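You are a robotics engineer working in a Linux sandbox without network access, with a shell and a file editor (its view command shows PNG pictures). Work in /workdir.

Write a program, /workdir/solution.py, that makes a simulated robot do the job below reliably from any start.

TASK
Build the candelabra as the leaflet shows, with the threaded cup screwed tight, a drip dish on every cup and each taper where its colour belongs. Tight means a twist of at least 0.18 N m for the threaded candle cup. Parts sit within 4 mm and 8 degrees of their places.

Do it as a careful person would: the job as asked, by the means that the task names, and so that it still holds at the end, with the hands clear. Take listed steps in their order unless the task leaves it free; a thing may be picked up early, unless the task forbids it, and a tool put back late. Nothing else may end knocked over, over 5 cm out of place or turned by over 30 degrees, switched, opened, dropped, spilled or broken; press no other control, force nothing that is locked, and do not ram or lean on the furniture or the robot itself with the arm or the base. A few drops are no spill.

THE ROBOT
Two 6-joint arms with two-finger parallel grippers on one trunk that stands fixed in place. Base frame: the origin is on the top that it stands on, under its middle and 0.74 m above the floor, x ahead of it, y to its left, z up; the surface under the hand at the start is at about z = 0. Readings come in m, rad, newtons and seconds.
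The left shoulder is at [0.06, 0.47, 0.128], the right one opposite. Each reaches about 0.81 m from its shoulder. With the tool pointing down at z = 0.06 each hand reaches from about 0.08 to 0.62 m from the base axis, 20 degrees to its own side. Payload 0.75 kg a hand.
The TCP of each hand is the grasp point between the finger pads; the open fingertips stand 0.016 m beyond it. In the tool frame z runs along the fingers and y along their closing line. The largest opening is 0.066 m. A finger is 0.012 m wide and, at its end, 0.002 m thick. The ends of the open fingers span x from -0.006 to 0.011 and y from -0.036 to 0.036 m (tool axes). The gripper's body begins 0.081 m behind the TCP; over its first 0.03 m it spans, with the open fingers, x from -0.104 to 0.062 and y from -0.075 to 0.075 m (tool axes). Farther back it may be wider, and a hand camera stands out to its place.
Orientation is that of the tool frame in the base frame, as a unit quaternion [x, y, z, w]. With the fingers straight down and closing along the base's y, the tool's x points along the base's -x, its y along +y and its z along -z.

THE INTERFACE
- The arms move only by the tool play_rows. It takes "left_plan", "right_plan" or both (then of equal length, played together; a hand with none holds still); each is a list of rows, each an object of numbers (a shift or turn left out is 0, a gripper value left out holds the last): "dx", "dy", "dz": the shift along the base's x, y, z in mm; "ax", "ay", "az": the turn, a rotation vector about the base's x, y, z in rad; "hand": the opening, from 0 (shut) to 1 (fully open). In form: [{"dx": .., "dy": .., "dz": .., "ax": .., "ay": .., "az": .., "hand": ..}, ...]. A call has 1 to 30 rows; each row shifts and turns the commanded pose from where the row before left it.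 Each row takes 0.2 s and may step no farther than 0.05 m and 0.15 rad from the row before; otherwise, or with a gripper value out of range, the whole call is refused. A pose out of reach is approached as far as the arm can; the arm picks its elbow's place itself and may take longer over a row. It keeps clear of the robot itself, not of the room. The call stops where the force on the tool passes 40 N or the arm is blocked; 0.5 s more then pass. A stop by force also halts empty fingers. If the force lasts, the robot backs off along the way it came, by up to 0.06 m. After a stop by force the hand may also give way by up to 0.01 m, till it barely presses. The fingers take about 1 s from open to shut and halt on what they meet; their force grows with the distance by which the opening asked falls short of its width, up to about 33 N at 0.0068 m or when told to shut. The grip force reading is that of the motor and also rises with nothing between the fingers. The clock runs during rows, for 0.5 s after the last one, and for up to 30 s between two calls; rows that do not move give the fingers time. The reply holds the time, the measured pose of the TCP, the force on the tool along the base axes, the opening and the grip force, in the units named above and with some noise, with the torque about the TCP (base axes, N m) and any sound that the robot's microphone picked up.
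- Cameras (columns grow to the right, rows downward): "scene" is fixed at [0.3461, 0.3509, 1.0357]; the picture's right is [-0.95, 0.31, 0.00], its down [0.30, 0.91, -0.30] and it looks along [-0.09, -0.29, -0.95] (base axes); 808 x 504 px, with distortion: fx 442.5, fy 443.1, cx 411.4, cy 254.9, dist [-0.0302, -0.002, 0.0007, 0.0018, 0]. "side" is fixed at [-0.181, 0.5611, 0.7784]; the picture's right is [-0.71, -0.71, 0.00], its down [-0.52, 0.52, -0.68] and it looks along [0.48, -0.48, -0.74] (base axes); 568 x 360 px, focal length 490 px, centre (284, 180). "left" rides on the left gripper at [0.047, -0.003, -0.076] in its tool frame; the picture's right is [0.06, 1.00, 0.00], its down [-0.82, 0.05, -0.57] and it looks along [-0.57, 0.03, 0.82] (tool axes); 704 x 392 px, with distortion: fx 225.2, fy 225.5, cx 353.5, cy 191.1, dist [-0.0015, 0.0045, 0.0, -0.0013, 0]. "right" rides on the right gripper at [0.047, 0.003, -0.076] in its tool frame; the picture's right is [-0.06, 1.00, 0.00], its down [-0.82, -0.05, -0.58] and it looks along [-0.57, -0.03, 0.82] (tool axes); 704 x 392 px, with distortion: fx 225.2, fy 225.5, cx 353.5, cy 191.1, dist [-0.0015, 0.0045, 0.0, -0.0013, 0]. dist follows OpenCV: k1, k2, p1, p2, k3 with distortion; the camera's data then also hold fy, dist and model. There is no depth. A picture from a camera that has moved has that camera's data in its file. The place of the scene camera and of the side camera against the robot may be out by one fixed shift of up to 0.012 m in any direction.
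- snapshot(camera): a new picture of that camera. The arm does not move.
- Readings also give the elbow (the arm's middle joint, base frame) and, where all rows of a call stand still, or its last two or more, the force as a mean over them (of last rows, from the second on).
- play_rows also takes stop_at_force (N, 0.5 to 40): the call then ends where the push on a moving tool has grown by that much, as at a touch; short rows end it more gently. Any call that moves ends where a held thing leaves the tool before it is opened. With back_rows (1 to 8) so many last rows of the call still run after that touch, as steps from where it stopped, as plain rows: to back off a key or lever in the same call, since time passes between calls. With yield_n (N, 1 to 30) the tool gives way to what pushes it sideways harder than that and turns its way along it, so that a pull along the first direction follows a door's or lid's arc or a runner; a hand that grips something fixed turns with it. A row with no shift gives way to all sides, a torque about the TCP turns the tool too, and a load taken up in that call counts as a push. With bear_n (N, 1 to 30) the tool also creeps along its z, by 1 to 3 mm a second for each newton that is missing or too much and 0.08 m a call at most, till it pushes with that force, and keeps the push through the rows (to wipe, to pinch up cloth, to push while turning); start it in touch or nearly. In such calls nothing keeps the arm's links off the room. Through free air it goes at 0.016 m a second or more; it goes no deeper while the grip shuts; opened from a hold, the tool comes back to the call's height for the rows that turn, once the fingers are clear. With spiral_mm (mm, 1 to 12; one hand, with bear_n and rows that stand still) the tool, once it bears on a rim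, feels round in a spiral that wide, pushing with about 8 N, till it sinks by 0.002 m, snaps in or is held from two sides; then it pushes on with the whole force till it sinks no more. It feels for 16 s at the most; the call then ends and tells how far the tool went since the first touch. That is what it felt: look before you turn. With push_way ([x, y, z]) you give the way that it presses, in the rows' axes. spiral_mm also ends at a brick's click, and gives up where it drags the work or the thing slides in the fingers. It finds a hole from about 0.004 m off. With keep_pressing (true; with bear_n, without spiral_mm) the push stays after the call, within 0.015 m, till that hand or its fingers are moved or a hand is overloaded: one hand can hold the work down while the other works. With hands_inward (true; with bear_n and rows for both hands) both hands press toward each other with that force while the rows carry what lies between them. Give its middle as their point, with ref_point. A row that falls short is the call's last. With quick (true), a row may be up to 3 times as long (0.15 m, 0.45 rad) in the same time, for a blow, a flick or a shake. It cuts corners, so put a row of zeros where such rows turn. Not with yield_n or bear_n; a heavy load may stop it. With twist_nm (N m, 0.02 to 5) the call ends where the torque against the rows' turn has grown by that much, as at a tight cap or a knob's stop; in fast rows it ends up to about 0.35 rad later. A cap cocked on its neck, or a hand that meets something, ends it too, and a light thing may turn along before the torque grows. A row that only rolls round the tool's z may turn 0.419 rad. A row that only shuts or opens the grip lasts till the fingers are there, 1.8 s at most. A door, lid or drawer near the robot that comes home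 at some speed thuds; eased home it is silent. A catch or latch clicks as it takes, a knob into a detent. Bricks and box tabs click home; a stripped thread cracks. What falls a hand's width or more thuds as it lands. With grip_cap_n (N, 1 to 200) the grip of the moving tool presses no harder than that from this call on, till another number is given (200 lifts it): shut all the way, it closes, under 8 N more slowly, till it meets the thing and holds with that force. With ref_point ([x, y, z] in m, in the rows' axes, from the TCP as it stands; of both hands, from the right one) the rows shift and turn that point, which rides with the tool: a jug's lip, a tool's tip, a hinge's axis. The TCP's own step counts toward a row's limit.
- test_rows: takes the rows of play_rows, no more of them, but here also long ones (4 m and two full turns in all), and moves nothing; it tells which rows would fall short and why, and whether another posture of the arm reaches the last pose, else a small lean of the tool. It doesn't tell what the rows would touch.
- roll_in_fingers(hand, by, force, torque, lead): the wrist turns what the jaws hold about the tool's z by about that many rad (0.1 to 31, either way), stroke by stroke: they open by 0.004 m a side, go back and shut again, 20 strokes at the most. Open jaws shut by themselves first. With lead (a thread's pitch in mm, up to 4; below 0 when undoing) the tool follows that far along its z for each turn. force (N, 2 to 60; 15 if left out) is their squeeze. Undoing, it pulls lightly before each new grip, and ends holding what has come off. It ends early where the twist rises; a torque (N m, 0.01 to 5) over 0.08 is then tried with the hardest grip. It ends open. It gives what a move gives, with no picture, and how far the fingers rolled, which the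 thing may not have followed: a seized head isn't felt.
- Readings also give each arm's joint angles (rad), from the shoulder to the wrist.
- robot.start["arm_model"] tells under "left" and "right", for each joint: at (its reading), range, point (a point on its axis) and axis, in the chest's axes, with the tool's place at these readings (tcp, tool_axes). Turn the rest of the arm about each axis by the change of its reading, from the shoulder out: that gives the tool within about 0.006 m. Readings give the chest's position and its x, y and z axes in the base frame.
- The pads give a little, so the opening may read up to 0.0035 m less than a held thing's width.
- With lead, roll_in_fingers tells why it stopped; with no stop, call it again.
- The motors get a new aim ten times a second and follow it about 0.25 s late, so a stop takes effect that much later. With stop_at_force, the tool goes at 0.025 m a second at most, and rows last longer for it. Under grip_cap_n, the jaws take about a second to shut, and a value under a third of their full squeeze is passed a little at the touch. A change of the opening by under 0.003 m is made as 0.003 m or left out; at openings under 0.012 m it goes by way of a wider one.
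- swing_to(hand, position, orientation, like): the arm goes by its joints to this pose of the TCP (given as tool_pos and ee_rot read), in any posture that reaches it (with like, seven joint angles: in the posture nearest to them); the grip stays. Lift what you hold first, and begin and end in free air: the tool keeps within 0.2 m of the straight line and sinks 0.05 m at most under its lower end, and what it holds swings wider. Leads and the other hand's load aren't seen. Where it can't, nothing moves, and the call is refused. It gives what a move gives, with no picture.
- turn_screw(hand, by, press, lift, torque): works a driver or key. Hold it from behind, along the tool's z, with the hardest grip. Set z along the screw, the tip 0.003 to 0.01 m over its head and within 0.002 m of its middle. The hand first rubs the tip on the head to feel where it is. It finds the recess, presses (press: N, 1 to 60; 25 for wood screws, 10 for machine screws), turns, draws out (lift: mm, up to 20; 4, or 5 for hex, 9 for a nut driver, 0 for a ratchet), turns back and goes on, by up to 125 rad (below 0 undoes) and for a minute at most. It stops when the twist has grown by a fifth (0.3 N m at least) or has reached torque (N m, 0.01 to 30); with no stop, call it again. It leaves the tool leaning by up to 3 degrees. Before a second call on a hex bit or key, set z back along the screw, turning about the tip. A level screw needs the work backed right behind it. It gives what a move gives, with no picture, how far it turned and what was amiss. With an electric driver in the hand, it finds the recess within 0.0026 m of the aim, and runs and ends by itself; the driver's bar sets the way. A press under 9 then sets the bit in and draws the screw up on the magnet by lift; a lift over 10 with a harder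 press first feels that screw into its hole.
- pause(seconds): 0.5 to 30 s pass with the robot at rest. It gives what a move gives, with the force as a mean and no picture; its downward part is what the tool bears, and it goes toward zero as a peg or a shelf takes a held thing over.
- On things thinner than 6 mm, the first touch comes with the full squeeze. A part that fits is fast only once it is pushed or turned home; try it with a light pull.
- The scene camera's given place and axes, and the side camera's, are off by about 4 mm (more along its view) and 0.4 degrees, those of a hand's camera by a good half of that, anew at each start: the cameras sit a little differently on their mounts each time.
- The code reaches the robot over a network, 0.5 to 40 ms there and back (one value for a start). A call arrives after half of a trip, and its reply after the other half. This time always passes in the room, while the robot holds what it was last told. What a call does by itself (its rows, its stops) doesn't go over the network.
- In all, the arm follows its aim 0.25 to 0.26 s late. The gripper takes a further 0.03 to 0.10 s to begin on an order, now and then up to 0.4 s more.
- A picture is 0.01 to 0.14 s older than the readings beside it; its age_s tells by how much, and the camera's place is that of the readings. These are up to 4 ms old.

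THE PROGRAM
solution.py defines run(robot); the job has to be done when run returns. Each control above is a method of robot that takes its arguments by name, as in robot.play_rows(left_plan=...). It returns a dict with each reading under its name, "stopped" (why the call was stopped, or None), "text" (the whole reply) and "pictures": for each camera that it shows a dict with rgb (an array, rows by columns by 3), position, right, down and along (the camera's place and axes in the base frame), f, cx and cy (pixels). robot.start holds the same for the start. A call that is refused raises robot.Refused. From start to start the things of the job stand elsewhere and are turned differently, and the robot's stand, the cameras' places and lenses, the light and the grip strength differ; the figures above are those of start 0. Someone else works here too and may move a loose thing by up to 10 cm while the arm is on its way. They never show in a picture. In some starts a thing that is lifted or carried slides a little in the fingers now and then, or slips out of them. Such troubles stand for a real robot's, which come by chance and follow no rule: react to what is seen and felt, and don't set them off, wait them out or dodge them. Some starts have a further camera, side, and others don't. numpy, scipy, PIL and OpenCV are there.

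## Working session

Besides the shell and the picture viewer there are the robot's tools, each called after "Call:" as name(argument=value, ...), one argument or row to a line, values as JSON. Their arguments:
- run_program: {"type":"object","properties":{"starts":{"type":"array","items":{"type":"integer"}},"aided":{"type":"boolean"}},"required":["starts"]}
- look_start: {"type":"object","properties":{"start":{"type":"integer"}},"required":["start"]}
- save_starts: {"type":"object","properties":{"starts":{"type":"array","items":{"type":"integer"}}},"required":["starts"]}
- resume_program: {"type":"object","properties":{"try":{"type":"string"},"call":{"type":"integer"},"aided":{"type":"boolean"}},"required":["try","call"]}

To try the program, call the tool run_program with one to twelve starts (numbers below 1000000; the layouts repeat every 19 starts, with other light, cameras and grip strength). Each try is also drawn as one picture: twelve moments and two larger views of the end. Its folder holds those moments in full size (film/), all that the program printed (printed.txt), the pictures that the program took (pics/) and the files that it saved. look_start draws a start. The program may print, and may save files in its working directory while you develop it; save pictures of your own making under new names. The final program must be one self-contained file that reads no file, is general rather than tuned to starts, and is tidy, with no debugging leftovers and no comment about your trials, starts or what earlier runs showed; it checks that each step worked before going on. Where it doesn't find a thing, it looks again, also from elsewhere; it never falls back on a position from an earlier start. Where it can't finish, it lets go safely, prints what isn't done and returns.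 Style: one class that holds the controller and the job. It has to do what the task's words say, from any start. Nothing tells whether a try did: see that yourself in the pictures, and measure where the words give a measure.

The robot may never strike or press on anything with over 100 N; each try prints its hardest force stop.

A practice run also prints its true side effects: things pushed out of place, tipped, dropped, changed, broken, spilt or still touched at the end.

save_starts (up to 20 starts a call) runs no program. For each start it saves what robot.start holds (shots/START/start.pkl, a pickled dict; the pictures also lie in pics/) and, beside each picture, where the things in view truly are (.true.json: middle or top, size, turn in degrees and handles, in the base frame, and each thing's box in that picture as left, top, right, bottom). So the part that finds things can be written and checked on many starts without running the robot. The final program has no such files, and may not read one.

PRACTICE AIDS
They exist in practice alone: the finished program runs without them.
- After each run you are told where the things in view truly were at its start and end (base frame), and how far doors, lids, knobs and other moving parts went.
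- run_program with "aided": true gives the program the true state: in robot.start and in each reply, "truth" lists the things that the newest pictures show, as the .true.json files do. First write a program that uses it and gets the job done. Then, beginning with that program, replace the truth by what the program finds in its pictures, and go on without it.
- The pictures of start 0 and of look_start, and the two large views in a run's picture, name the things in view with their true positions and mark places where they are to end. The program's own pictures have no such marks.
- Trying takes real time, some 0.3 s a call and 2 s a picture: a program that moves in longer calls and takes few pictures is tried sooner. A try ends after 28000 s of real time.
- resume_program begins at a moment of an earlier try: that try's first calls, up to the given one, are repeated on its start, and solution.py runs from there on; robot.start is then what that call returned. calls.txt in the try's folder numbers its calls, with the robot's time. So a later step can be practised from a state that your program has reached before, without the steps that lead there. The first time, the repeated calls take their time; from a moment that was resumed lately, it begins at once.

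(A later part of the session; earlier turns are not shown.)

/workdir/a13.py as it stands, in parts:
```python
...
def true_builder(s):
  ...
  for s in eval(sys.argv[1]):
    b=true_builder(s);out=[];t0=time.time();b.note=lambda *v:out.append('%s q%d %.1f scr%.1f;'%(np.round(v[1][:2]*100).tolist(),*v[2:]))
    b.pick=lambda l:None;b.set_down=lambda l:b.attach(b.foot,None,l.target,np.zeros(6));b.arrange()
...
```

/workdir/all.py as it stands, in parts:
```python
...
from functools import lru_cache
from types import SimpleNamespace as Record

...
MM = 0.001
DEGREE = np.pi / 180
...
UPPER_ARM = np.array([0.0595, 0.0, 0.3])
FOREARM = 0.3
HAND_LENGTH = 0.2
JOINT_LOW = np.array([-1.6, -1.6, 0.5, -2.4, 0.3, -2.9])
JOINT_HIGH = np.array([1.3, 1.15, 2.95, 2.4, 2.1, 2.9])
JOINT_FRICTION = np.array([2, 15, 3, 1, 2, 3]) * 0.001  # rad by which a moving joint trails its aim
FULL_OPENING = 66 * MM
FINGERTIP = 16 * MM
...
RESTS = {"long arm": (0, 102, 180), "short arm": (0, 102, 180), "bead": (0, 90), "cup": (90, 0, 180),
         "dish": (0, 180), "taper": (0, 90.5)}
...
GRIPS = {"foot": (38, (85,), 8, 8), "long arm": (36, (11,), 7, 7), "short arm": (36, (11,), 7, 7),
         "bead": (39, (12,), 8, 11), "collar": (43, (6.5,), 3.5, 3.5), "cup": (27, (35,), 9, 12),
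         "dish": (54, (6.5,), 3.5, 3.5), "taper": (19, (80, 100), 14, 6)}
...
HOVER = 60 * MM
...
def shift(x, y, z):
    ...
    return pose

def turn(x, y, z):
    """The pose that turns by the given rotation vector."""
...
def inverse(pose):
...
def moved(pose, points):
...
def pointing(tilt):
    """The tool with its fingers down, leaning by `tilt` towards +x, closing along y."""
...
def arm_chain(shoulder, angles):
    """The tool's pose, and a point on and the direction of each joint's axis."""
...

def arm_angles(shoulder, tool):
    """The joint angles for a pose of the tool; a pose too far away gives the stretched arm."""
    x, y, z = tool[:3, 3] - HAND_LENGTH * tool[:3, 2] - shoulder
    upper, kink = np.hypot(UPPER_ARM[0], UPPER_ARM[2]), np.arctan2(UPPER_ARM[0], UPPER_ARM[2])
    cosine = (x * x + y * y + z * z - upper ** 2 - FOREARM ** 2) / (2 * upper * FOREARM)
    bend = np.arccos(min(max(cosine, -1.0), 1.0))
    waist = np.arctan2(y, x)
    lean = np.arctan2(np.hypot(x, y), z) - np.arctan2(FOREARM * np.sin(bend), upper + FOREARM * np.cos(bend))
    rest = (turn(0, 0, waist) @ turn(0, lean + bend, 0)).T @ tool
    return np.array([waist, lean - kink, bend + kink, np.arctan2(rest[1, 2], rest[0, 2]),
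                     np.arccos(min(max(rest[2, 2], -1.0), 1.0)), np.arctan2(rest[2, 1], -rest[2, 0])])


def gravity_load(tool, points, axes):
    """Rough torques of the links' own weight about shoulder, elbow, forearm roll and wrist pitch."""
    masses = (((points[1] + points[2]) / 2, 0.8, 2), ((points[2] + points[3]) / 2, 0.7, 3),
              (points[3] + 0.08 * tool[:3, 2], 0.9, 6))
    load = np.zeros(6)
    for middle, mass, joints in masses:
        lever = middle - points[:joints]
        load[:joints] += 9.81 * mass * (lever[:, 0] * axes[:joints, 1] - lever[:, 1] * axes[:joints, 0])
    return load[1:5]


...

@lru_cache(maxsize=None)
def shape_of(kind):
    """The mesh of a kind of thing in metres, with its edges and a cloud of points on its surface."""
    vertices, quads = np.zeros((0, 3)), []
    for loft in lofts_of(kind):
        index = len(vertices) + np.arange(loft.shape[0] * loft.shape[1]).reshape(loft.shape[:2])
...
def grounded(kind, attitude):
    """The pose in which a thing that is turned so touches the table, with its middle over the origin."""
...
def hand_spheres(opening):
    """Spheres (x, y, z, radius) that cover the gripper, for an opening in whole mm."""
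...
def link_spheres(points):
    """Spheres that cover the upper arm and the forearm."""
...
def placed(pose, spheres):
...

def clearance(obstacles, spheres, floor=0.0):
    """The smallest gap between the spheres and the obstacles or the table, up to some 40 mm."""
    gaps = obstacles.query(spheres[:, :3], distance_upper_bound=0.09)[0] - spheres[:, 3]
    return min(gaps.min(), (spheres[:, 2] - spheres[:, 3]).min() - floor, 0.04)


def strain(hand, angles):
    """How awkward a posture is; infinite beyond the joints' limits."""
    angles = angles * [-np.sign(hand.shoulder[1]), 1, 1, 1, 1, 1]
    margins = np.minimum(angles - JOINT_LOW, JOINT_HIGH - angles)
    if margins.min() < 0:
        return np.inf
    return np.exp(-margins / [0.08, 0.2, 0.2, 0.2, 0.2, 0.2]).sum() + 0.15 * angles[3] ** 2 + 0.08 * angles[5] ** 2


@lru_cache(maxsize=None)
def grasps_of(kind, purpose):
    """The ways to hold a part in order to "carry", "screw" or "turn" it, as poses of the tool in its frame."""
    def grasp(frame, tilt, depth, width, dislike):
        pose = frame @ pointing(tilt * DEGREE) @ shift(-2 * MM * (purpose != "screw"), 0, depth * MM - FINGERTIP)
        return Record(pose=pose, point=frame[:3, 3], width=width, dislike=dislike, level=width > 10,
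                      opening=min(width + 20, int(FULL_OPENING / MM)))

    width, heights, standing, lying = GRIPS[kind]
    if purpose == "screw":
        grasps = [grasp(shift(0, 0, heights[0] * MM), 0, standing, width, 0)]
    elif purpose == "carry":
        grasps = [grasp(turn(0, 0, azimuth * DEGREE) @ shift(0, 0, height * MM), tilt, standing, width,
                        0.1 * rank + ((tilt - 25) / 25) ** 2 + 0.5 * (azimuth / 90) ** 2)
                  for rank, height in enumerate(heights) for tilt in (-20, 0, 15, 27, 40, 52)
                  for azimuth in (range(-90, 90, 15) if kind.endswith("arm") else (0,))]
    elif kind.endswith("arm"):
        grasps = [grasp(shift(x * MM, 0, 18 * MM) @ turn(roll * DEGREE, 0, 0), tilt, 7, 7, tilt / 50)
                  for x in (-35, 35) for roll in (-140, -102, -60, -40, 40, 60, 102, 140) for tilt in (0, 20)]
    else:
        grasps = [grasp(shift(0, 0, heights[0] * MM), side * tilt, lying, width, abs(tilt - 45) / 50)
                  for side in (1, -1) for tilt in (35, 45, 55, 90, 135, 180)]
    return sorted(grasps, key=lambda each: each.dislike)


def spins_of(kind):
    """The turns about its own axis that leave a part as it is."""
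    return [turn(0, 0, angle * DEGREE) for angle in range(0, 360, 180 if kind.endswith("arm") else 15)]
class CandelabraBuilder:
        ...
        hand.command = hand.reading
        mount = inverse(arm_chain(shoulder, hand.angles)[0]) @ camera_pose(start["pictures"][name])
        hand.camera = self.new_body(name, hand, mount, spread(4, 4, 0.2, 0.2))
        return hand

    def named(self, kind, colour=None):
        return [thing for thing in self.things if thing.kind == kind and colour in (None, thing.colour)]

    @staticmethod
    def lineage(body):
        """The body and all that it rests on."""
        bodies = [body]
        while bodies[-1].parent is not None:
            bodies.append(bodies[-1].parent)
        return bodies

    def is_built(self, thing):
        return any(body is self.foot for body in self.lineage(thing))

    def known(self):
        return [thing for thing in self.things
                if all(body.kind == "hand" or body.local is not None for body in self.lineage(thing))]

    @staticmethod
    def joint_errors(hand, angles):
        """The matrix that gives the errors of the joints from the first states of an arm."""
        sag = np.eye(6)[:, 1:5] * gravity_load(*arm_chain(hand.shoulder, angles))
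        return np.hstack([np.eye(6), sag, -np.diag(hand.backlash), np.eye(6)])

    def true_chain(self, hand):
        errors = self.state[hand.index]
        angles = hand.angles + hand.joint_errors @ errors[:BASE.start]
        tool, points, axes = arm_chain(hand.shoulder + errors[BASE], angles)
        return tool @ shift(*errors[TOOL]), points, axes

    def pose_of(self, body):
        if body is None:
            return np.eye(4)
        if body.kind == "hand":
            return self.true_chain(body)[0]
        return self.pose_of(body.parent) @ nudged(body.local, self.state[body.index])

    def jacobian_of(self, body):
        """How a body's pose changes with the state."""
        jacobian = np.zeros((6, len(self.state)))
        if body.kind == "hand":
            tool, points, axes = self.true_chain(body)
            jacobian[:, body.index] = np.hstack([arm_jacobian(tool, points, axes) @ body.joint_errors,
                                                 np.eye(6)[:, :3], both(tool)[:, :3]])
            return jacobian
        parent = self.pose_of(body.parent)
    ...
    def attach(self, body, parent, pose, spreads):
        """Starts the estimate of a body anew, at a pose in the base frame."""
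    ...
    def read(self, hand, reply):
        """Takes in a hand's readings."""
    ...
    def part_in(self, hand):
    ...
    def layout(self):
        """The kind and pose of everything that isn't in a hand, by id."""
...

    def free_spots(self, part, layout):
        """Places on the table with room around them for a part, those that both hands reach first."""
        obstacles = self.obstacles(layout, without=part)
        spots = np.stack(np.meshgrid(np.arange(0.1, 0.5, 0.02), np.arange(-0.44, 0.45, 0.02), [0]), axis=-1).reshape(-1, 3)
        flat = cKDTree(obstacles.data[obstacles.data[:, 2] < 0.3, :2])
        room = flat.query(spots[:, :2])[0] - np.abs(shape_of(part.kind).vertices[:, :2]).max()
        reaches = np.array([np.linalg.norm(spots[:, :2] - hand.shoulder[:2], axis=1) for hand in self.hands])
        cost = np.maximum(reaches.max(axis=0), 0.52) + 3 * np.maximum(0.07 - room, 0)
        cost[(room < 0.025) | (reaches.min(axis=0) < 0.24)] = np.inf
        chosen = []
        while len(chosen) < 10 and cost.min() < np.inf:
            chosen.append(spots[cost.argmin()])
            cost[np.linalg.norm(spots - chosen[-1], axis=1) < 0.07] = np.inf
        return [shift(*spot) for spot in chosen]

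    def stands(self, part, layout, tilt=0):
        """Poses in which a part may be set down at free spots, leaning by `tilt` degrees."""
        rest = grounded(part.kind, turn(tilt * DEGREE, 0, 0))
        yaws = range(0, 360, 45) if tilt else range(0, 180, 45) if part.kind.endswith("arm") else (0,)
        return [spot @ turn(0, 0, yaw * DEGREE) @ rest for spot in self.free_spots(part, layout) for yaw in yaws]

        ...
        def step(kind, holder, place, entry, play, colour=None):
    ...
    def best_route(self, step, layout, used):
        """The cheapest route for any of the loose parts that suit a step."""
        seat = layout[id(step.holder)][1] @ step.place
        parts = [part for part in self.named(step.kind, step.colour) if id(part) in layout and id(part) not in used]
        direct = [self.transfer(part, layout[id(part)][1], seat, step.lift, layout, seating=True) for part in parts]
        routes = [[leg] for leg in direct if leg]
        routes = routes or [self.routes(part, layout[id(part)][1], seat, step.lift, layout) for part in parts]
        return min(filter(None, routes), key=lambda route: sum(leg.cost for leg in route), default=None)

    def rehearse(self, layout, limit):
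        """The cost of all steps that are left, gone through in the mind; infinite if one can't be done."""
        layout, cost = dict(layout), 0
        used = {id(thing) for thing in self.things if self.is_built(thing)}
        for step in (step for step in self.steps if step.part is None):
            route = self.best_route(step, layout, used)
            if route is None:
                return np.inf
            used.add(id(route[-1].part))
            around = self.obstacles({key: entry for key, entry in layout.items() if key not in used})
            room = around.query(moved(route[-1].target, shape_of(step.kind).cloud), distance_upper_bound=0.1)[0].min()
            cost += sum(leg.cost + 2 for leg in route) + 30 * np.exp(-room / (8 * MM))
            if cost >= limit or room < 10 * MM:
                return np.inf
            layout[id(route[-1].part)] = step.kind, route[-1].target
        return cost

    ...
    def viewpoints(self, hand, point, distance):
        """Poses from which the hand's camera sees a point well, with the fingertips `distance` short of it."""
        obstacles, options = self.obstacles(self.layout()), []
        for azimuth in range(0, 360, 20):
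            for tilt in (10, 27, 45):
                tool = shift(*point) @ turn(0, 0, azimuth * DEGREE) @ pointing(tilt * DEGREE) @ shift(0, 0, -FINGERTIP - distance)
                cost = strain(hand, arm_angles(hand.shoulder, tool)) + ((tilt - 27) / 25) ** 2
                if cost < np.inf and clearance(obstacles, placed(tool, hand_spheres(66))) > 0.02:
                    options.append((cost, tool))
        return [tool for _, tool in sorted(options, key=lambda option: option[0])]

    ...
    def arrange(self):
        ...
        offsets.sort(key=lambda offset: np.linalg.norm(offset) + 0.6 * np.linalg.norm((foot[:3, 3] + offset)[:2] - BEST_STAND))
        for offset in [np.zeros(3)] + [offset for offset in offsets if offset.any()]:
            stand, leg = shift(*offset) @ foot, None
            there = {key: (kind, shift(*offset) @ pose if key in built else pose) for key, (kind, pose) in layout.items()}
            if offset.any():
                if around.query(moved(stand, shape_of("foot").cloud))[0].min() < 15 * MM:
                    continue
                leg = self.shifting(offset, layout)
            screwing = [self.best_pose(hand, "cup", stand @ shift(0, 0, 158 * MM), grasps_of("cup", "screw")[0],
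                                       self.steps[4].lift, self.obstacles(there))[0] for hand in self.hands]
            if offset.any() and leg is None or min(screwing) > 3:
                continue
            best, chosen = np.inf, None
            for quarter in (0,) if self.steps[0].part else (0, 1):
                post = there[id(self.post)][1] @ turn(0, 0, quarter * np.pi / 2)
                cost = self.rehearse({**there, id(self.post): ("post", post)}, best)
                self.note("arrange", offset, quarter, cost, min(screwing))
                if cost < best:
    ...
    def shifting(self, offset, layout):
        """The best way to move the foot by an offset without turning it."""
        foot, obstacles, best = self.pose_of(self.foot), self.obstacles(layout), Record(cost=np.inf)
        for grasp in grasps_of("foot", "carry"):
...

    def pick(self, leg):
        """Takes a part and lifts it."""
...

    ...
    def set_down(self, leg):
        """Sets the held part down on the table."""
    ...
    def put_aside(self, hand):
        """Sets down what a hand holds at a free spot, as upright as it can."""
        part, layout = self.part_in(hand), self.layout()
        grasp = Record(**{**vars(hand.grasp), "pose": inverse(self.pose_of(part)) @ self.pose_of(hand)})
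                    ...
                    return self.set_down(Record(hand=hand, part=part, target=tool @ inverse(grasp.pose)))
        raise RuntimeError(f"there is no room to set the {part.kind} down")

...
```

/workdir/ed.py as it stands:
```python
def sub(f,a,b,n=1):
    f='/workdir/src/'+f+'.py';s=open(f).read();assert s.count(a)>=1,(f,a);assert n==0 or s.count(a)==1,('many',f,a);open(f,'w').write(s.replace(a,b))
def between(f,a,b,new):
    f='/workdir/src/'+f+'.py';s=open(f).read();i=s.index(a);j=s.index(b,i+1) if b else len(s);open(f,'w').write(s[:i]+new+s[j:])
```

```bash
cd /workdir && head -3 runs/017*/log.txt; cut -c1-210 runs/017*/log.txt | tail -28
```

```text
4 14s left 0.15 0.02 0 left hand would fall short: row 11, 12, 13, 14, 15, 16, 17, 18, 19, 20, 21, 22, 23, 24, 25, 26, 27, 28 (row 11: the arm would meet the robot's body; short by 0.008 m and 0.052 rad; no clear posture reaches the last pose from here)
5 14s left 0.15 0.02 0.50 left hand would fall short: row 1, 2, 3, 4, 5, 6, 7, 8, 9, 10, 11, 12, 13, 14, 15, 16, 17, 18, 19, 20, 21, 22, 23, 24, 25, 26, 27, 28 (row 1: the arm would meet the robot's body; short by 0.067 m and 0.297 rad; no clear posture reaches the last pose from here)
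6 14s left 0.15 0.20 0 left hand would fall short: row 11, 12, 13, 14, 15, 16, 17, 18, 19, 20, 21, 22, 23, 24, 25, 26, 27, 28 (row 11: the arm would meet the robot's body; short by 0.008 m and 0.052 rad; no clear posture reaches the last pose from here)
7 14s left 0.15 0.20 0.50 left hand would fall short: row 11, 12, 13, 14, 15, 16, 17, 18, 19, 20, 21, 22, 23, 24, 25, 26, 27, 28 (row 11: the arm would meet the robot's body; short by 0.007 m and 0.052 rad; no 
8 14s left 0.25 0.02 0 left hand would fall short: row 11, 12, 13, 14, 15, 16, 17, 18, 19, 20, 21, 22, 23, 24, 25, 26, 27, 28 (row 11: the arm would meet the robot's body; short by 0.014 m and 0.052 rad; no cle
9 14s left 0.25 0.02 0.50 left hand would fall short: row 11, 12, 13, 14, 15, 16, 17, 18, 19, 20, 21, 22, 23, 24, 25, 26, 27, 28 (row 11: the arm would meet the robot's body; short by 0.014 m and 0.052 rad; no 
10 14s left 0.25 0.20 0 left hand would fall short: row 11, 12, 13, 14, 15, 16, 17, 18, 19, 20, 21, 22, 23, 24, 25, 26, 27, 28 (row 11: the arm would meet the robot's body; short by 0.014 m and 0.052 rad; no cl
11 14s left 0.25 0.20 0.50 left hand would fall short: row 11, 12, 13, 14, 15, 16, 17, 18, 19, 20, 21, 22, 23, 24, 25, 26, 27, 28 (row 11: the arm would meet the robot's body; short by 0.014 m and 0.052 rad; no
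12 14s left 0.35 0.02 0 left hand would fall short: row 10, 11, 12, 13, 14, 15, 16, 17, 18, 19, 20, 21, 22, 23, 24, 25, 26, 27, 28 (row 10: the arm would meet the robot's body; short by 0.003 m and 0.017 rad; n
13 14s left 0.35 0.02 0.50 left hand would fall short: row 11, 12, 13, 14, 15, 16, 17, 18, 19, 20, 21, 22, 23, 24, 25, 26, 27, 28 (row 11: the arm would meet the robot's body; short by 0.019 m and 0.052 rad; no
14 14s left 0.35 0.20 0 left hand would fall short: row 10, 11, 12, 13, 14, 15, 16, 17, 18, 19, 20, 21, 22, 23, 24, 25, 26, 27, 28 (row 10: the arm would meet the robot's body; short by 0.003 m and 0.017 rad; n
15 14s left 0.35 0.20 0.50 left hand would fall short: row 11, 12, 13, 14, 15, 16, 17, 18, 19, 20, 21, 22, 23, 24, 25, 26, 27, 28 (row 11: the arm would meet the robot's body; short by 0.019 m and 0.052 rad; no
16 14s left 0.45 0.02 0 left hand would fall short: row 10, 11, 12, 13, 14, 15, 16, 17, 18, 19, 20, 21, 22, 23, 24, 25, 26, 27, 28 (row 10: the arm would meet the robot's body; short by 0.004 m and 0.017 rad; n
17 14s left 0.45 0.02 0.50 left hand would fall short: row 11, 12, 13, 14, 15, 16, 17, 18, 19, 20, 21, 22, 23, 24, 25, 26, 27, 28 (row 11: the arm would meet the robot's body; short by 0.026 m and 0.052 rad; no
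18 14s left 0.45 0.20 0 left hand would fall short: row 10, 11, 12, 13, 14, 15, 16, 17, 18, 19, 20, 21, 22, 23, 24, 25, 26, 27, 28 (row 10: the arm would meet the robot's body; short by 0.004 m and 0.017 rad; n
19 14s left 0.45 0.20 0.50 left hand would fall short: row 10, 11, 12, 13, 14, 15, 16, 17, 18, 19, 20, 21, 22, 23, 24, 25, 26, 27, 28 (row 10: the arm would meet the robot's body; short by 0.004 m and 0.017 rad
20 14s left 0.55 0.02 0 left hand would fall short: row 10, 11, 12, 13, 14, 15, 16, 17, 18, 19, 20, 21, 22, 23, 24, 25, 26, 27, 28 (row 10: the arm would meet the robot's body; short by 0.006 m and 0.017 rad; n
21 14s left 0.55 0.02 0.50 left hand would fall short: row 10, 11, 12, 13, 14, 15, 16, 17, 18, 19, 20, 21, 22, 23, 24, 25, 26, 27, 28 (row 10: the arm would meet the robot's body; short by 0.006 m and 0.017 rad
22 14s left 0.55 0.20 0 left hand would fall short: row 1, 2, 3, 4, 5, 6, 7, 8, 9, 10, 11, 12, 13, 14, 15, 16, 17, 18, 19, 20, 21, 22, 23, 24, 25, 26, 27, 28 (row 1: the arm is stretched; short by 0.009 m and 0
23 14s left 0.55 0.20 0.50 left hand would fall short: row 10, 11, 12, 13, 14, 15, 16, 17, 18, 19, 20, 21, 22, 23, 24, 25, 26, 27, 28 (row 10: the arm would meet the robot's body; short by 0.005 m and 0.0 rad; 
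24 14s right 0.15 0.02 0 right hand would fall short: row 11, 12, 13, 14, 15, 16, 17, 18, 19, 20, 21, 22, 23, 24, 25, 26, 27, 28 (row 11: the arm would meet the robot's body; short by 0.005 m and 0.035 rad; no 
25 14s right 0.15 0.20 0 right hand would fall short: row 11, 12, 13, 14, 15, 16, 17, 18, 19, 20, 21, 22, 23, 24, 25, 26, 27, 28 (row 11: the arm would meet the robot's body; short by 0.005 m and 0.035 rad; no 
26 14s right 0.25 0.02 0 right hand would fall short: row 11, 12, 13, 14, 15, 16, 17, 18, 19, 20, 21, 22, 23, 24, 25, 26, 27, 28 (row 11: the arm would meet the robot's body; short by 0.011 m and 0.052 rad; no 
27 14s right 0.25 0.20 0 right hand would fall short: row 11, 12, 13, 14, 15, 16, 17, 18, 19, 20, 21, 22, 23, 24, 25, 26, 27, 28 (row 11: the arm would meet the robot's body; short by 0.011 m and 0.052 rad; no 
28 14s right 0.35 0.02 0 right hand would fall short: row 11, 12, 13, 14, 15, 16, 17, 18, 19, 20, 21, 22, 23, 24, 25, 26, 27, 28 (row 11: the arm would meet the robot's body; short by 0.018 m and 0.052 rad; no 
29 14s right 0.35 0.20 0 right hand would fall short: row 11, 12, 13, 14, 15, 16, 17, 18, 19, 20, 21, 22, 23, 24, 25, 26, 27, 28 (row 11: the arm would meet the robot's body; short by 0.018 m and 0.052 rad; no 
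30 14s right 0.45 0.02 0 right hand would fall short: row 11, 12, 13, 14, 15, 16, 17, 18, 19, 20, 21, 22, 23, 24, 25, 26, 27, 28 (row 11: the arm would meet the robot's body; short by 0.023 m and 0.052 rad; no 
31 14s right 0.45 0.20 0 right hand would fall short: row 11, 12, 13, 14, 15, 16, 17, 18, 19, 20, 21, 22, 23, 24, 25, 26, 27, 28 (row 11: the arm would meet the robot's body; short by 0.023 m and 0.052 rad; no 
32 14s right 0.55 0.02 0 right hand would fall short: row 11, 12, 13, 14, 15, 16, 17, 18, 19, 20, 21, 22, 23, 24, 25, 26, 27, 28 (row 11: the arm would meet the robot's body; short by 0.028 m and 0.052 rad; no 
33 14s right 0.55 0.20 0 right hand would fall short: row 1, 2, 3, 4, 5, 6, 7, 8, 9, 10, 11, 12, 13, 14, 15, 16, 17, 18, 19, 20, 21, 22, 23, 24, 25, 26, 27, 28 (row 1: the arm is stretched; short by 0.012 m and
33 14s real 52 cpu 0
```

```bash
cd /workdir
cat > e_3.py <<'E'
from ed import *
between('p1','def arm_angles','def gravity_load','''def arm_angles(shoulder, tool):
    """The joint angles for a pose of the tool, or for many; a pose too far away gives the stretched arm."""
    x, y, z = np.moveaxis(tool[..., :3, 3] - HAND_LENGTH * tool[..., :3, 2] - shoulder, -1, 0)
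    upper, kink = np.hypot(UPPER_ARM[0], UPPER_ARM[2]), np.arctan2(UPPER_ARM[0], UPPER_ARM[2])
    bend = np.arccos(np.clip((x * x + y * y + z * z - upper ** 2 - FOREARM ** 2) / (2 * upper * FOREARM), -1, 1))
    waist = np.arctan2(y, x)
    lean = np.arctan2(np.hypot(x, y), z) - np.arctan2(FOREARM * np.sin(bend), upper + FOREARM * np.cos(bend))
    ahead, left, up = np.moveaxis(tool[..., :3, :3], (-2, -1), (0, 1))
    ahead, left = np.cos(waist) * ahead + np.sin(waist) * left, np.cos(waist) * left - np.sin(waist) * ahead
    across, along = (np.cos(lean + bend + angle) * ahead - np.sin(lean + bend + angle) * up for angle in (0, -np.pi / 2))
    return np.stack([waist, lean - kink, bend + kink, np.arctan2(left[2], across[2]),
                     np.arccos(np.clip(along[2], -1, 1)), np.arctan2(along[1], -along[0])], axis=-1)


''')
sub('p1','JOINT_HIGH = np.array([1.3,','JOINT_HIGH = np.array([1.315,')
between('p3','def clearance','def spins_of','''def clearance(obstacles, spheres, floor=0.0):
    """The smallest gap between the spheres and the obstacles or the table, up to some 40 mm."""
    gaps = obstacles.query(spheres[:, :3], distance_upper_bound=0.09)[0] - spheres[:, 3]
    return min(gaps.min(), (spheres[:, 2] - spheres[:, 3]).min() - floor, 0.04)


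@lru_cache(maxsize=None)
def surface_of(kind):
    return cKDTree(shape_of(kind).cloud)


def strain(hand, angles):
    """How awkward a posture is, or each of many; infinite beyond the joints' limits."""
    angles = angles * [-np.sign(hand.shoulder[1]), 1, 1, 1, 1, 1]
    margins = np.minimum(angles - JOINT_LOW, JOINT_HIGH - angles)
    cost = np.exp(-np.abs(margins) / [0.08, 0.2, 0.2, 0.2, 0.2, 0.2]) + [0, 0, 0, 0.15, 0, 0.08] * angles ** 2
    return np.where(margins.min(axis=-1) < 0, np.inf, cost.sum(axis=-1))


@lru_cache(maxsize=None)
def grasps_of(kind, purpose):
    """The ways to hold a part in order to "carry", "screw" or "turn" it, as poses of the tool in its frame."""
    def grasp(frame, tilt, depth, width, dislike, slack=20):
        pose = frame @ pointing(tilt * DEGREE) @ shift(-2 * MM * (purpose != "screw"), 0, depth * MM - FINGERTIP)
        return Record(pose=pose, point=frame[:3, 3], width=width, dislike=dislike,
                      opening=min(width + slack, int(FULL_OPENING / MM)))

    width, heights, standing, lying = GRIPS[kind]
    if purpose == "screw":
        return [grasp(shift(0, 0, heights[0] * MM), 0, standing, width, 0)]
    if purpose == "carry":
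        return [grasp(turn(0, 0, azimuth * DEGREE) @ shift(0, 0, height * MM), tilt, standing, width,
                      0.1 * rank + ((tilt - 25) / 25) ** 2 + 0.5 * (azimuth / 90) ** 2)
                for rank, height in enumerate(heights) for tilt in (-20, 0, 15, 27, 40, 46, 52)
                for azimuth in (range(-90, 90, 10) if kind.endswith("arm") else (0,))]
    if kind.endswith("arm"):
        return [grasp(shift(x * MM, 0, 18 * MM) @ turn(roll * DEGREE, 0, 0), tilt, 6, 7, 2 + abs(tilt) / 50, 13)
                for x in (-35, 35) for roll in (-140, -102, -60, -40, 40, 60, 102, 140) for tilt in (-20, 0, 20)]
    grasps = [grasp(shift(0, 0, heights[0] * MM), side * tilt, depth, width, abs(tilt - 45) / 50 + (slack < 20), slack)
              for side in (1, -1) for tilt in (35, 45, 55, 70, 90, 110, 135, 180)
              for depth, slack in ((lying, 20), (lying / 2, 12))]
    if kind == "cup":
        grasps += [grasp(shift(0, 0, 23 * MM) @ turn(side * np.pi / 2, 0, 0), 0, 10, 46, 2) for side in (1, -1)]
    return grasps


''')
between('p3','def spins_of',None,'''@lru_cache(maxsize=None)
def spins_of(kind):
    """The turns about its own axis that leave a part as it is."""
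    return np.array([turn(0, 0, angle * DEGREE) for angle in range(0, 360, 180 if kind.endswith("arm") else 10)])
''')
between('p5','    @staticmethod\n    def best_pose','    def free_spots','''    def postures_for(self, hand, tools):
        """About the joint readings for poses of the tool, good enough to judge them by."""
        return arm_angles(hand.shoulder, tools) - self.state[hand.index][:6]

    def site(self, kind, pose, grasps, lift, obstacles):
        """The ways to take or leave a part at a pose: for each hand and grasp, a bound on the cost and the best way."""
        tools = pose @ spins_of(kind)[None] @ np.array([grasp.pose for grasp in grasps])[:, None]
        slant = np.where(tools[..., 2, 2] < -0.45, 4 * tools[..., 2, 1] ** 2, np.inf)
        costs = np.array([slant + sum(strain(hand, self.postures_for(hand, shift(0, 0, z) @ tools)) for z in (0, lift))
                          for hand in self.hands])

        @lru_cache(maxsize=None)
        def best(side, index):
            hand, spheres, result = self.hands[side], hand_spheres(grasps[index].opening), (np.inf, None)
            for spin in np.argsort(costs[side, index]):
                cost, tool = costs[side, index, spin], tools[index, spin]
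                if cost >= result[0]:
                    break
                swept = np.vstack([placed(shift(0, 0, z) @ tool, spheres) for z in (0, 0.01, lift / 2, lift)])
                if (swept[:, 2] - swept[:, 3] - np.where(swept[:, 3] > 0, 2 * MM, 0)).min() < -1.5 * MM:
                    continue
                links = link_spheres(arm_chain(hand.shoulder, arm_angles(hand.shoulder, tool))[1])
                room = min(clearance(obstacles, np.vstack([swept, links]), floor=-1),
                           clearance(surface_of(kind), placed(inverse(pose), swept), floor=-1) + 1.5 * MM)
                if room > 3 * MM:
                    result = min(result, (cost + 3 * np.exp(-room / (4 * MM)), tool), key=lambda way: way[0])
            return result

        return Record(pose=pose, grasps=grasps, bounds=costs.min(axis=2), best=best)

    def transfer(self, part, source, target, seating=False):
        """The best way to take a part from one site to another with one hand, if there is any."""
        dislikes = np.array([grasp.dislike for grasp in source.grasps])
        bounds, best = dislikes + source.bounds / 2 + target.bounds, Record(cost=np.inf)
        for side, index in zip(*np.unravel_index(np.argsort(bounds, axis=None), bounds.shape)):
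            if bounds[side, index] >= best.cost:
                break
            first, take = source.best(side, index)
            second, give = target.best(side, index) if take is not None else (np.inf, None)
            if dislikes[index] + first / 2 + second < best.cost:
                best = Record(cost=dislikes[index] + first / 2 + second, hand=self.hands[side], part=part, take=take,
                              grasp=source.grasps[index], source=source.pose, seating=seating,
                              target=give @ inverse(take) @ source.pose)
        return best if best.cost < np.inf else None

''')
sub('p5','''    def free_spots(self, part, layout):''','''    def free_spots(self, part, obstacles):''')
sub('p5','''        obstacles = self.obstacles(layout, without=part)
        spots =''','''        spots =''')
between('p5','    def stands(',None,'''    @staticmethod
    def stands(kind, spots, tilt=0):
        """Poses in which a part may be set down at the spots, leaning by `tilt` degrees."""
        rest = grounded(kind, turn(tilt * DEGREE, 0, 0))
        yaws = range(0, 360, 45) if tilt else range(0, 180, 45) if kind.endswith("arm") else (0,)
        return [spot @ turn(0, 0, yaw * DEGREE) @ rest for spot in spots for yaw in yaws]

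    def route(self, part, seat, lift, layout, directly):
        """Transfers that bring a part to its seat, directly or by way of the table."""
        def site(pose, purpose, height=HOVER):
            return self.site(part.kind, pose, grasps_of(part.kind, purpose), height, obstacles)

        def cheapest(routes):
            return min(islice(filter(all, routes), 3), key=lambda legs: sum(leg.cost for leg in legs), default=None)

        source, obstacles = layout[id(part)][1], self.obstacles(layout, without=part)
        final = "screw" if part.kind == "cup" else "carry"
        goal = site(seat, final, lift)
        if directly:
            return cheapest([[source[2, 2] > 0.9 and self.transfer(part, site(source, final), goal, seating=True)]])
        spots = self.free_spots(part, obstacles)
        lasts = [self.transfer(part, site(stand, final), goal, seating=True) for stand in self.stands(part.kind, spots)]
        lasts = [last for last in lasts if last]
        for purpose in ("carry", "turn")[int(source[2, 2] < 0.9):] if lasts else ():
            start = site(source, purpose)
            best = cheapest([self.transfer(part, start, site(last.source, purpose)), last] for last in lasts)
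            for tilt in (20, max(RESTS.get(part.kind, (0,))[:2])) if purpose == "turn" else ():
                between = (site(stand, purpose) for stand in self.stands(part.kind, spots[:5], tilt))
                best = best or cheapest(
                    [first, tilt < 45 or self.transfer(part, middle, site(lasts[0].source, purpose)), lasts[0]][::1 + (tilt < 45)]
                    for middle in between for first in [self.transfer(part, start, middle)] if first)
            if best:
                return best
        return None
''')
sub('p1','from types','from itertools import islice\nfrom types')
between('p6','        direct = [self.transfer','    def rehearse','''        for directly in (True, False):
            routes = list(filter(None, (self.route(part, seat, step.lift, layout, directly) for part in parts)))
            if routes:
                return min(routes, key=lambda route: sum(leg.cost for leg in route))
        return None

''')
between('p6','            screwing = [','            best, chosen','''            screwing = self.site("cup", stand @ shift(0, 0, 158 * MM), grasps_of("cup", "screw"), self.steps[4].lift, around)
            if offset.any() and leg is None or screwing.bounds.min() > 3:
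                continue
''')
sub('p6','cost, min(screwing))','cost, screwing.bounds.min())')
between('p6','        foot, obstacles, best = ','    def pick','''        foot, obstacles = self.pose_of(self.foot), self.obstacles(layout, without=self.foot)
        source = self.site("foot", foot, grasps_of("foot", "carry"), HOVER, obstacles)

        def best(side, index):
            tool = shift(*offset) @ source.best(side, index)[1]
            postures = self.postures_for(self.hands[side], np.array([tool, shift(0, 0, HOVER) @ tool]))
            return strain(self.hands[side], postures).sum(), tool

        return self.transfer(self.foot, source, Record(bounds=0, best=best))

''')
between('p6','        part, layout = self.part_in(hand), self.layout()','        raise RuntimeError(f"there is no room','''        part, obstacles = self.part_in(hand), self.obstacles(self.layout())
        grasp = Record(**{**vars(hand.grasp), "pose": inverse(self.pose_of(part)) @ self.pose_of(hand)})
        for tilt in (0, *RESTS.get(part.kind, ())):
            for stand in self.stands(part.kind, self.free_spots(part, obstacles), tilt):
                tool = self.site(part.kind, stand, [grasp], HOVER, obstacles).best(self.hands.index(hand), 0)[1]
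                if tool is not None:
                    return self.set_down(Record(hand=hand, part=part, target=tool @ inverse(grasp.pose)))
''')
sub('p6','self.hands.index(hand)','int(hand is self.hands[1])')
sub('p6','strain(hand, arm_angles(hand.shoulder, tool)) + ((tilt','strain(hand, self.postures_for(hand, tool)) + ((tilt')
E
python e_3.py; cat > t1.py <<'E'
from dv import *
r=np.random.default_rng(0);S=np.array([.06,.47,.128])
for k in range(3):
    q=r.uniform([-1,-.5,.6,-2,.4,-2],[1,1,2,2,2,2]);T=arm_chain(S,q)[0];print(abs(arm_angles(S,T)-q).max(),abs(arm_angles(S,np.array([[T]*3]*2))-q).max())
E
python t1.py; cat > P.sh <<'E'
#!/bin/bash
cd /workdir; python -c "import dv"; export OMP_NUM_THREADS=1 OPENBLAS_NUM_THREADS=1
timeout 280 python a13.py "list($1)[::2]" > v/a.txt 2>&1 & timeout 280 python a13.py "list($1)[1::2]" > v/b.txt 2>&1; wait; cat v/a.txt v/b.txt | cut -c1-250
E
chmod +x P.sh; sed -i "s/out.append('%s q%d %.1f scr%.1f;'%(np.round(v\[1\]\[:2\]\*100).tolist(),\*v\[2:\]))/v[3]<np.inf and out.append('%s q%d %.1f scr%.1f;'%(np.round(v[1][:2]*100).tolist(),*v[2:]))/" a13.py; sed -i "s#^exec(compile(\(.*\));open('/workdir/all.py','w').write(\(.*\))\$#exec(compile(\1)#" dv.py; head -4 dv.py | cut -c1-200; ./P.sh 'range(19)'
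```

```text
2.4424906541753444e-15 2.4424906541753444e-15
1.1102230246251565e-16 1.1102230246251565e-16
5.551115123125783e-17 5.551115123125783e-17
import pickle,json,time,sys,glob
for f in sorted(glob.glob('/workdir/src/p?.py')): pass
exec(compile(''.join(open(f).read() for f in sorted(glob.glob('/workdir/src/p?.py'))),'/workdir/all.py','exec'))
from truth import truth
0 [0.0, 0.0] q0 55.3 scr0.5; 18s
     lo:l-15/1.5 be:l-27/1.0 sh:l-15/0.9 co:l-15/0.7 cu:l-55/2.6+l-0/1.1 di:l-27/2.2 di:r-27/1.2 di:r-27/1.2 di:r-27/2.9+l-27/1.0 di:r-27/1.7 ta:l-27/1.4 ta:r-40/1.4 ta:r-27/0.7 ta:l-40/1.5 ta:r-40/1.6
2 [0.0, 0.0] q0 58.3 scr0.5; 30s
     lo:l-15/1.3 be:l-15/1.1 sh:l-15/0.8 co:l-15/0.8 cu:l-55/4.3+l-0/1.0 di:l-15/1.0 di:r-27/1.9 di:l-27/2.0 di:r-15/1.2 di:r-40/2.1 ta:l-27/0.7 ta:r-27/1.5 ta:l-40/1.4 ta:r-27/0.6 ta:r-40/1.4
4 [0.0, 0.0] q0 55.9 scr0.5; 42s
     lo:l-15/1.1 be:l-15/0.7 sh:l-15/1.1 co:l-15/0.6 cu:l45/1.9+l-0/0.9 di:r-15/1.0 di:l-15/1.1 di:r-40/2.9 di:r-40/3.2 di:r-46/2.8 ta:r-27/0.6 ta:l-27/1.3 ta:r-46/1.8 ta:r-27/1.4 ta:r-40/1.4
6 [0.0, 0.0] q0 54.2 scr0.8; 33s
     lo:l-27/1.3 be:l-27/0.9 sh:l-27/2.6 co:l-27/1.1 cu:l-55/2.0+r-0/2.1 di:r-15/1.5 di:r-15/1.0 di:r-15/1.2 di:r-15/2.0 di:l-40/2.9 ta:r-27/1.0 ta:r-27/0.5 ta:r-27/0.6 ta:r-27/0.8 ta:r-27/0.6
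8 [0.0, 0.0] q0 60.7 scr2.1; [0.0, 0.0] q1 59.5 scr2.1; 18s
     lo:l-15/1.6 be:l-27/1.3 sh:l-15/2.1 co:l-27/1.3 cu:l45/1.7+l-0/2.4 di:l-15/0.9 di:r-27/2.4 di:l-27/2.1 di:r-27/1.4 di:r-27/2.0 ta:l-27/0.9 ta:r-40/2.0 ta:l-40/1.8 ta:r-27/0.8 ta:r-40/1.7
10 [0.0, 0.0] q1 55.1 scr2.0; 21s
     lo:l-27/0.9 be:l-27/1.0 sh:l-15/1.7 co:l-27/1.0 cu:l-45/1.9+r-0/2.5 di:l-15/0.8 di:r-15/0.9 di:l-40/2.2 di:r-27/2.5 di:r-40/2.8 ta:r-40/1.6 ta:r-27/0.6 ta:r-27/1.0 ta:r-27/0.6 ta:r-27/0.7
12 [0.0, 0.0] q0 56.2 scr1.6; 17s
     lo:l-15/1.2 be:l-15/0.8 sh:l-15/0.8 co:l-15/0.6 cu:l-45/2.0+l-0/2.1 di:l-27/1.7 di:r-27/1.2 di:l-27/1.8 di:r-27/1.1 di:r-40/1.8 ta:r-52/2.9 ta:r-27/0.8 ta:r-52/2.8 ta:r-27/0.8 ta:r-40/1.6
1 [0.0, 0.0] q1 67.8 scr0.5; 46s
     lo:l-15/1.6 be:l-27/1.3 sh:l-15/0.9 co:l-15/0.5 cu:l-90/3.0+r45/3.8+l-0/1.8 di:r-15/1.0 di:l-40/2.5 di:r-40/2.5 di:l-40/2.6 di:r-40/2.2 ta:r-27/0.6 ta:r-27/1.2+l-15/1.1 ta:l-40/1.6 ta:r-40/1.7 ta:r-40/1.8
3 [0.0, 4.0] q1 60.6 scr0.8; 32s
     lo:l-15/1.1 be:l-52/3.4 sh:l-15/1.1 co:l-15/0.8 cu:l45/1.4+l-0/1.3 di:l20/5.4 di:r-15/0.9 di:r-27/1.9 di:r-27/2.4 di:r-27/1.9 ta:r-46/2.7 ta:r-27/0.5 ta:r-27/1.1 ta:r-40/1.4 ta:r-40/1.3
5 [0.0, 0.0] q0 62.1 scr0.3; 32s
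     lo:l-15/0.9 be:l-15/2.0 sh:l-27/1.9 co:l-15/0.9 cu:l45/1.3+l-0/1.2 di:l-27/1.5 di:r-15/1.1 di:l-40/2.6 di:r-46/3.5 di:r-40/2.4 ta:l-27/0.8 ta:r-27/0.7 ta:l-40/1.3 ta:r-52/2.7 ta:r-46/2.5
7 [0.0, 0.0] q0 66.3 scr0.6; 18s
     lo:l-46/5.8 be:r-27/2.2 sh:l-15/1.5 co:l-15/1.0 cu:l70/3.6+l-0/1.4 di:l-15/1.1 di:r-15/1.3 di:r-27/3.4 di:r-27/2.0 di:r-46/2.7 ta:l-27/0.8 ta:r-27/0.7 ta:l-27/1.3 ta:r-40/1.3 ta:r-40/1.5
9 [0.0, 0.0] q0 55.9 scr0.7; 12s
     lo:l-27/2.1 be:l-27/0.9 sh:l-27/1.8 co:r-27/1.1 cu:l-55/5.9+r-0/2.3 di:l-27/1.6 di:r-15/0.9 di:r-15/1.4 di:r-15/1.2 di:r-15/1.3 ta:r-27/1.0 ta:r-27/0.6 ta:r-27/0.7 ta:r-27/0.6 ta:r-27/0.6
11 [0.0, 0.0] q0 62.6 scr0.2; [0.0, 0.0] q1 58.4 scr0.2; 39s
     lo:l-15/0.9 be:l-15/0.7 sh:l-15/1.2 co:l-27/1.5 cu:l-45/2.0+l-0/0.8 di:r-27/1.1 di:l-27/1.1 di:l-27/1.8 di:l-40/3.6 di:r-40/2.7 ta:l-27/0.6 ta:r-15/0.9+l-27/1.2 ta:l-27/0.5 ta:r-46/2.7 ta:l-40/1.2
```

```bash
cd /workdir && export OMP_NUM_THREADS=1 OPENBLAS_NUM_THREADS=1 && python -c "import glob;open('all.py','w').write(''.join(open(f).read() for f in sorted(glob.glob('src/p?.py'))))" && cat > a30.py <<'E'
from a13 import *
import cProfile,pstats
def plan(b,q,off=(0,0)):
    b.attach(b.foot,None,shift(*off,0)@b.pose_of(b.foot),np.zeros(6))
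    L=b.layout();L[id(b.post)]=('post',L[id(b.post)][1]@turn(0,0,q*np.pi/2));used={id(b.foot),id(b.post)};out=[]
    for st in b.steps:
        t0=time.time();r=b.best_route(st,L,used)
        p=r[-1].part if r else [p for p in b.named(st.kind,st.colour) if id(p) not in used][0]
        P=L[id(st.holder)][1]@st.place;used.add(id(p));room=b.obstacles({k:e for k,e in L.items() if k not in used}).query(moved(P,shape_of(st.kind).cloud))[0].min()
        out.append(st.kind[:2]+':'+('+'.join('%s%.0f/%.1f'%(l.hand.name[0],np.degrees(np.arccos(-l.grasp.pose[2,2]))*-np.sign(l.grasp.pose[2,0]),l.cost) for l in r) if r else 'XXXX%s'%L[id(p)][1][:2,3])+('(room%.0f)'%(room*1e3) if room<.02 else '')+('[%.0fs]'%(time.time()-t0) if time.time()-t0>2 else ''))
        L[id(p)]=(st.kind,P)
    return ' '.join(out)
if __name__=='__main__':
  for a in eval(sys.argv[1]):
    if len(sys.argv)>2:
        pr=cProfile.Profile();pr.enable()
    print(a,plan(true_builder(a[0]),*a[1:]),flush=True)
    if len(sys.argv)>2:
        pr.disable();pstats.Stats(pr).sort_stats('tottime').print_stats(6)
E
python a30.py '[(13,0)]' p | cut -c1-330 | grep -v '^$'; (python a30.py '[(13,1),(14,0,(-.08,0)),(14,1,(-.08,0)),(15,0),(15,1)]' > v/a.txt & python a30.py '[(16,0),(16,1),(17,0),(17,1),(18,0),(18,1)]' >v/b.txt; wait; cat v/a.txt v/b.txt)
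```

```text
(13, 0) lo:l15/1.0(room8) be:l15/0.6 sh:l15/1.0 co:l15/0.8 cu:l-70/4.0+l0/1.2[2s] di:r27/1.0(room2)[3s] di:l27/1.9 di:l40/3.0[2s] di:r27/1.9 di:r40/2.4 ta:r27/0.7(room17) ta:r40/2.0+l15/0.8[4s] ta:l46/3.1 ta:r40/1.7 ta:r46/2.4
         1374459 function calls (1373090 primitive calls) in 18.179 seconds
   Ordered by: internal time
   List reduced from 385 to 6 due to restriction <6>
   ncalls  tottime  percall  cumtime  percall filename:lineno(function)
     4344   16.265    0.004   16.390    0.004 /workdir/all.py:538(clearance)
     2596    0.163    0.000    0.342    0.000 /workdir/all.py:144(arm_angles)
    14316    0.138    0.000    0.138    0.000 /workdir/all.py:88(moved)
    25676    0.098    0.000    0.098    0.000 {method 'reduce' of 'numpy.ufunc' objects}
(13, 1) lo:l15/1.2 be:r46/2.9 sh:l15/0.7 co:l15/0.8 cu:l-70/4.0+l0/1.2[2s] di:l27/1.9[3s] di:r27/1.7[2s] di:l46/3.9 di:r27/1.0 di:r40/2.4 ta:l40/2.6 ta:r40/1.8 ta:l27/1.0 ta:r27/1.2 ta:l40/1.4
(14, 0, (-0.08, 0)) lo:l27/1.0 be:l15/0.7 sh:l15/1.0 co:l15/0.6 cu:l-90/4.4+l-45/2.3+l0/2.3[4s] di:r15/1.0[2s] di:l15/0.9[3s] di:r40/2.6[2s] di:r27/1.7 di:r46/3.2 ta:r27/0.5 ta:r52/3.4 ta:r40/1.6 ta:r27/1.2 ta:r40/1.3
(14, 1, (-0.08, 0)) lo:l15/1.6 be:l15/0.7 sh:l15/0.7 co:l15/0.6 cu:l90/3.5+l-45/2.3+l0/1.8[6s] di:l27/1.2[3s] di:r27/1.4[2s] di:r15/1.5+l27/1.4[12s] di:r27/1.3 di:r40/2.1 ta:r40/1.7 ta:r27/1.1 ta:r46/2.6 ta:r27/0.6 ta:r40/1.3
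(15, 0) lo:l15/1.2(room18) be:l27/0.7 sh:l15/0.8 co:l15/0.6 cu:l-45/2.5+l0/1.3 di:r15/0.9(room11)[3s] di:l27/1.2 di:l15/2.0[2s] di:r27/1.6 di:l27/1.8 ta:r27/0.6 ta:XXXX[ 0.41 -0.03][6s] ta:r52/2.6 ta:r40/1.5 ta:r46/1.9
(15, 1) lo:l15/1.6 be:l55/4.7+r40/1.8[4s] sh:l15/0.8 co:l15/0.6 cu:l-45/2.0+l0/1.3 di:l27/1.2[2s] di:r27/1.4[2s] di:l27/1.7 di:r27/1.2 di:r40/1.8 ta:r52/2.9 ta:r27/1.6 ta:r27/0.9+l15/0.9[5s] ta:r27/0.8 ta:r46/1.9
(16, 0) lo:l27/2.6(room7) be:l27/1.1 sh:l27/1.4 co:l27/1.0 cu:XXXX[0.36 0.21] di:r27/1.9 di:r15/1.2(room2) di:r27/1.0 di:r15/1.7 di:r27/1.4 ta:r27/1.4 ta:l27/1.4 ta:r27/0.5 ta:r40/1.9 ta:r27/0.6
(16, 1) lo:l27/1.6 be:l27/1.1 sh:l15/2.8 co:l27/1.1 cu:XXXX[0.36 0.21] di:r15/0.9 di:r15/2.2[2s] di:r27/1.3 di:r15/2.2 di:r27/1.1 ta:r27/0.6 ta:l27/0.8 ta:r27/0.6 ta:r27/1.1 ta:r27/0.6
(17, 0) lo:l27/1.4 be:l27/1.4 sh:l27/1.6 co:l27/1.0 cu:XXXX[0.38 0.18] di:XXXX[ 0.06 -0.21](room18)[21s] di:r27/1.2 di:r27/1.4 di:r27/4.2 di:r40/2.3 ta:l40/2.8 ta:r27/0.9 ta:r27/0.9 ta:r40/2.5 ta:l40/1.4
(17, 1) lo:l27/1.3 be:l27/1.4 sh:l27/1.5 co:l27/1.0 cu:XXXX[0.38 0.18] di:r27/1.2 di:r15/1.0+l46/3.8[27s] di:r27/1.6 di:r-35/1.2+l27/3.4[31s] di:r40/2.6 ta:r27/0.8 ta:l40/2.1 ta:l27/0.6 ta:r40/2.5 ta:l40/1.3
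(18, 0) lo:l15/2.1(room1) be:l27/1.3 sh:l15/1.3 co:l27/0.9 cu:XXXX[0.12 0.24] di:r15/1.0(room0) di:r27/1.5 di:r15/1.6 di:r15/1.1 di:r15/1.4 ta:r27/0.6(room8) ta:l27/1.5 ta:l27/0.6 ta:r27/0.5 ta:XXXX[ 0.4  -0.04][9s]
(18, 1) lo:l15/1.4 be:l27/1.5 sh:l15/2.1 co:l27/1.3 cu:XXXX[0.12 0.24] di:r15/1.9 di:r27/1.0 di:r15/1.8 di:r15/1.3 di:r15/1.4 ta:l27/0.5 ta:r27/0.5 ta:r27/0.8 ta:l40/1.2 ta:r27/1.2
```

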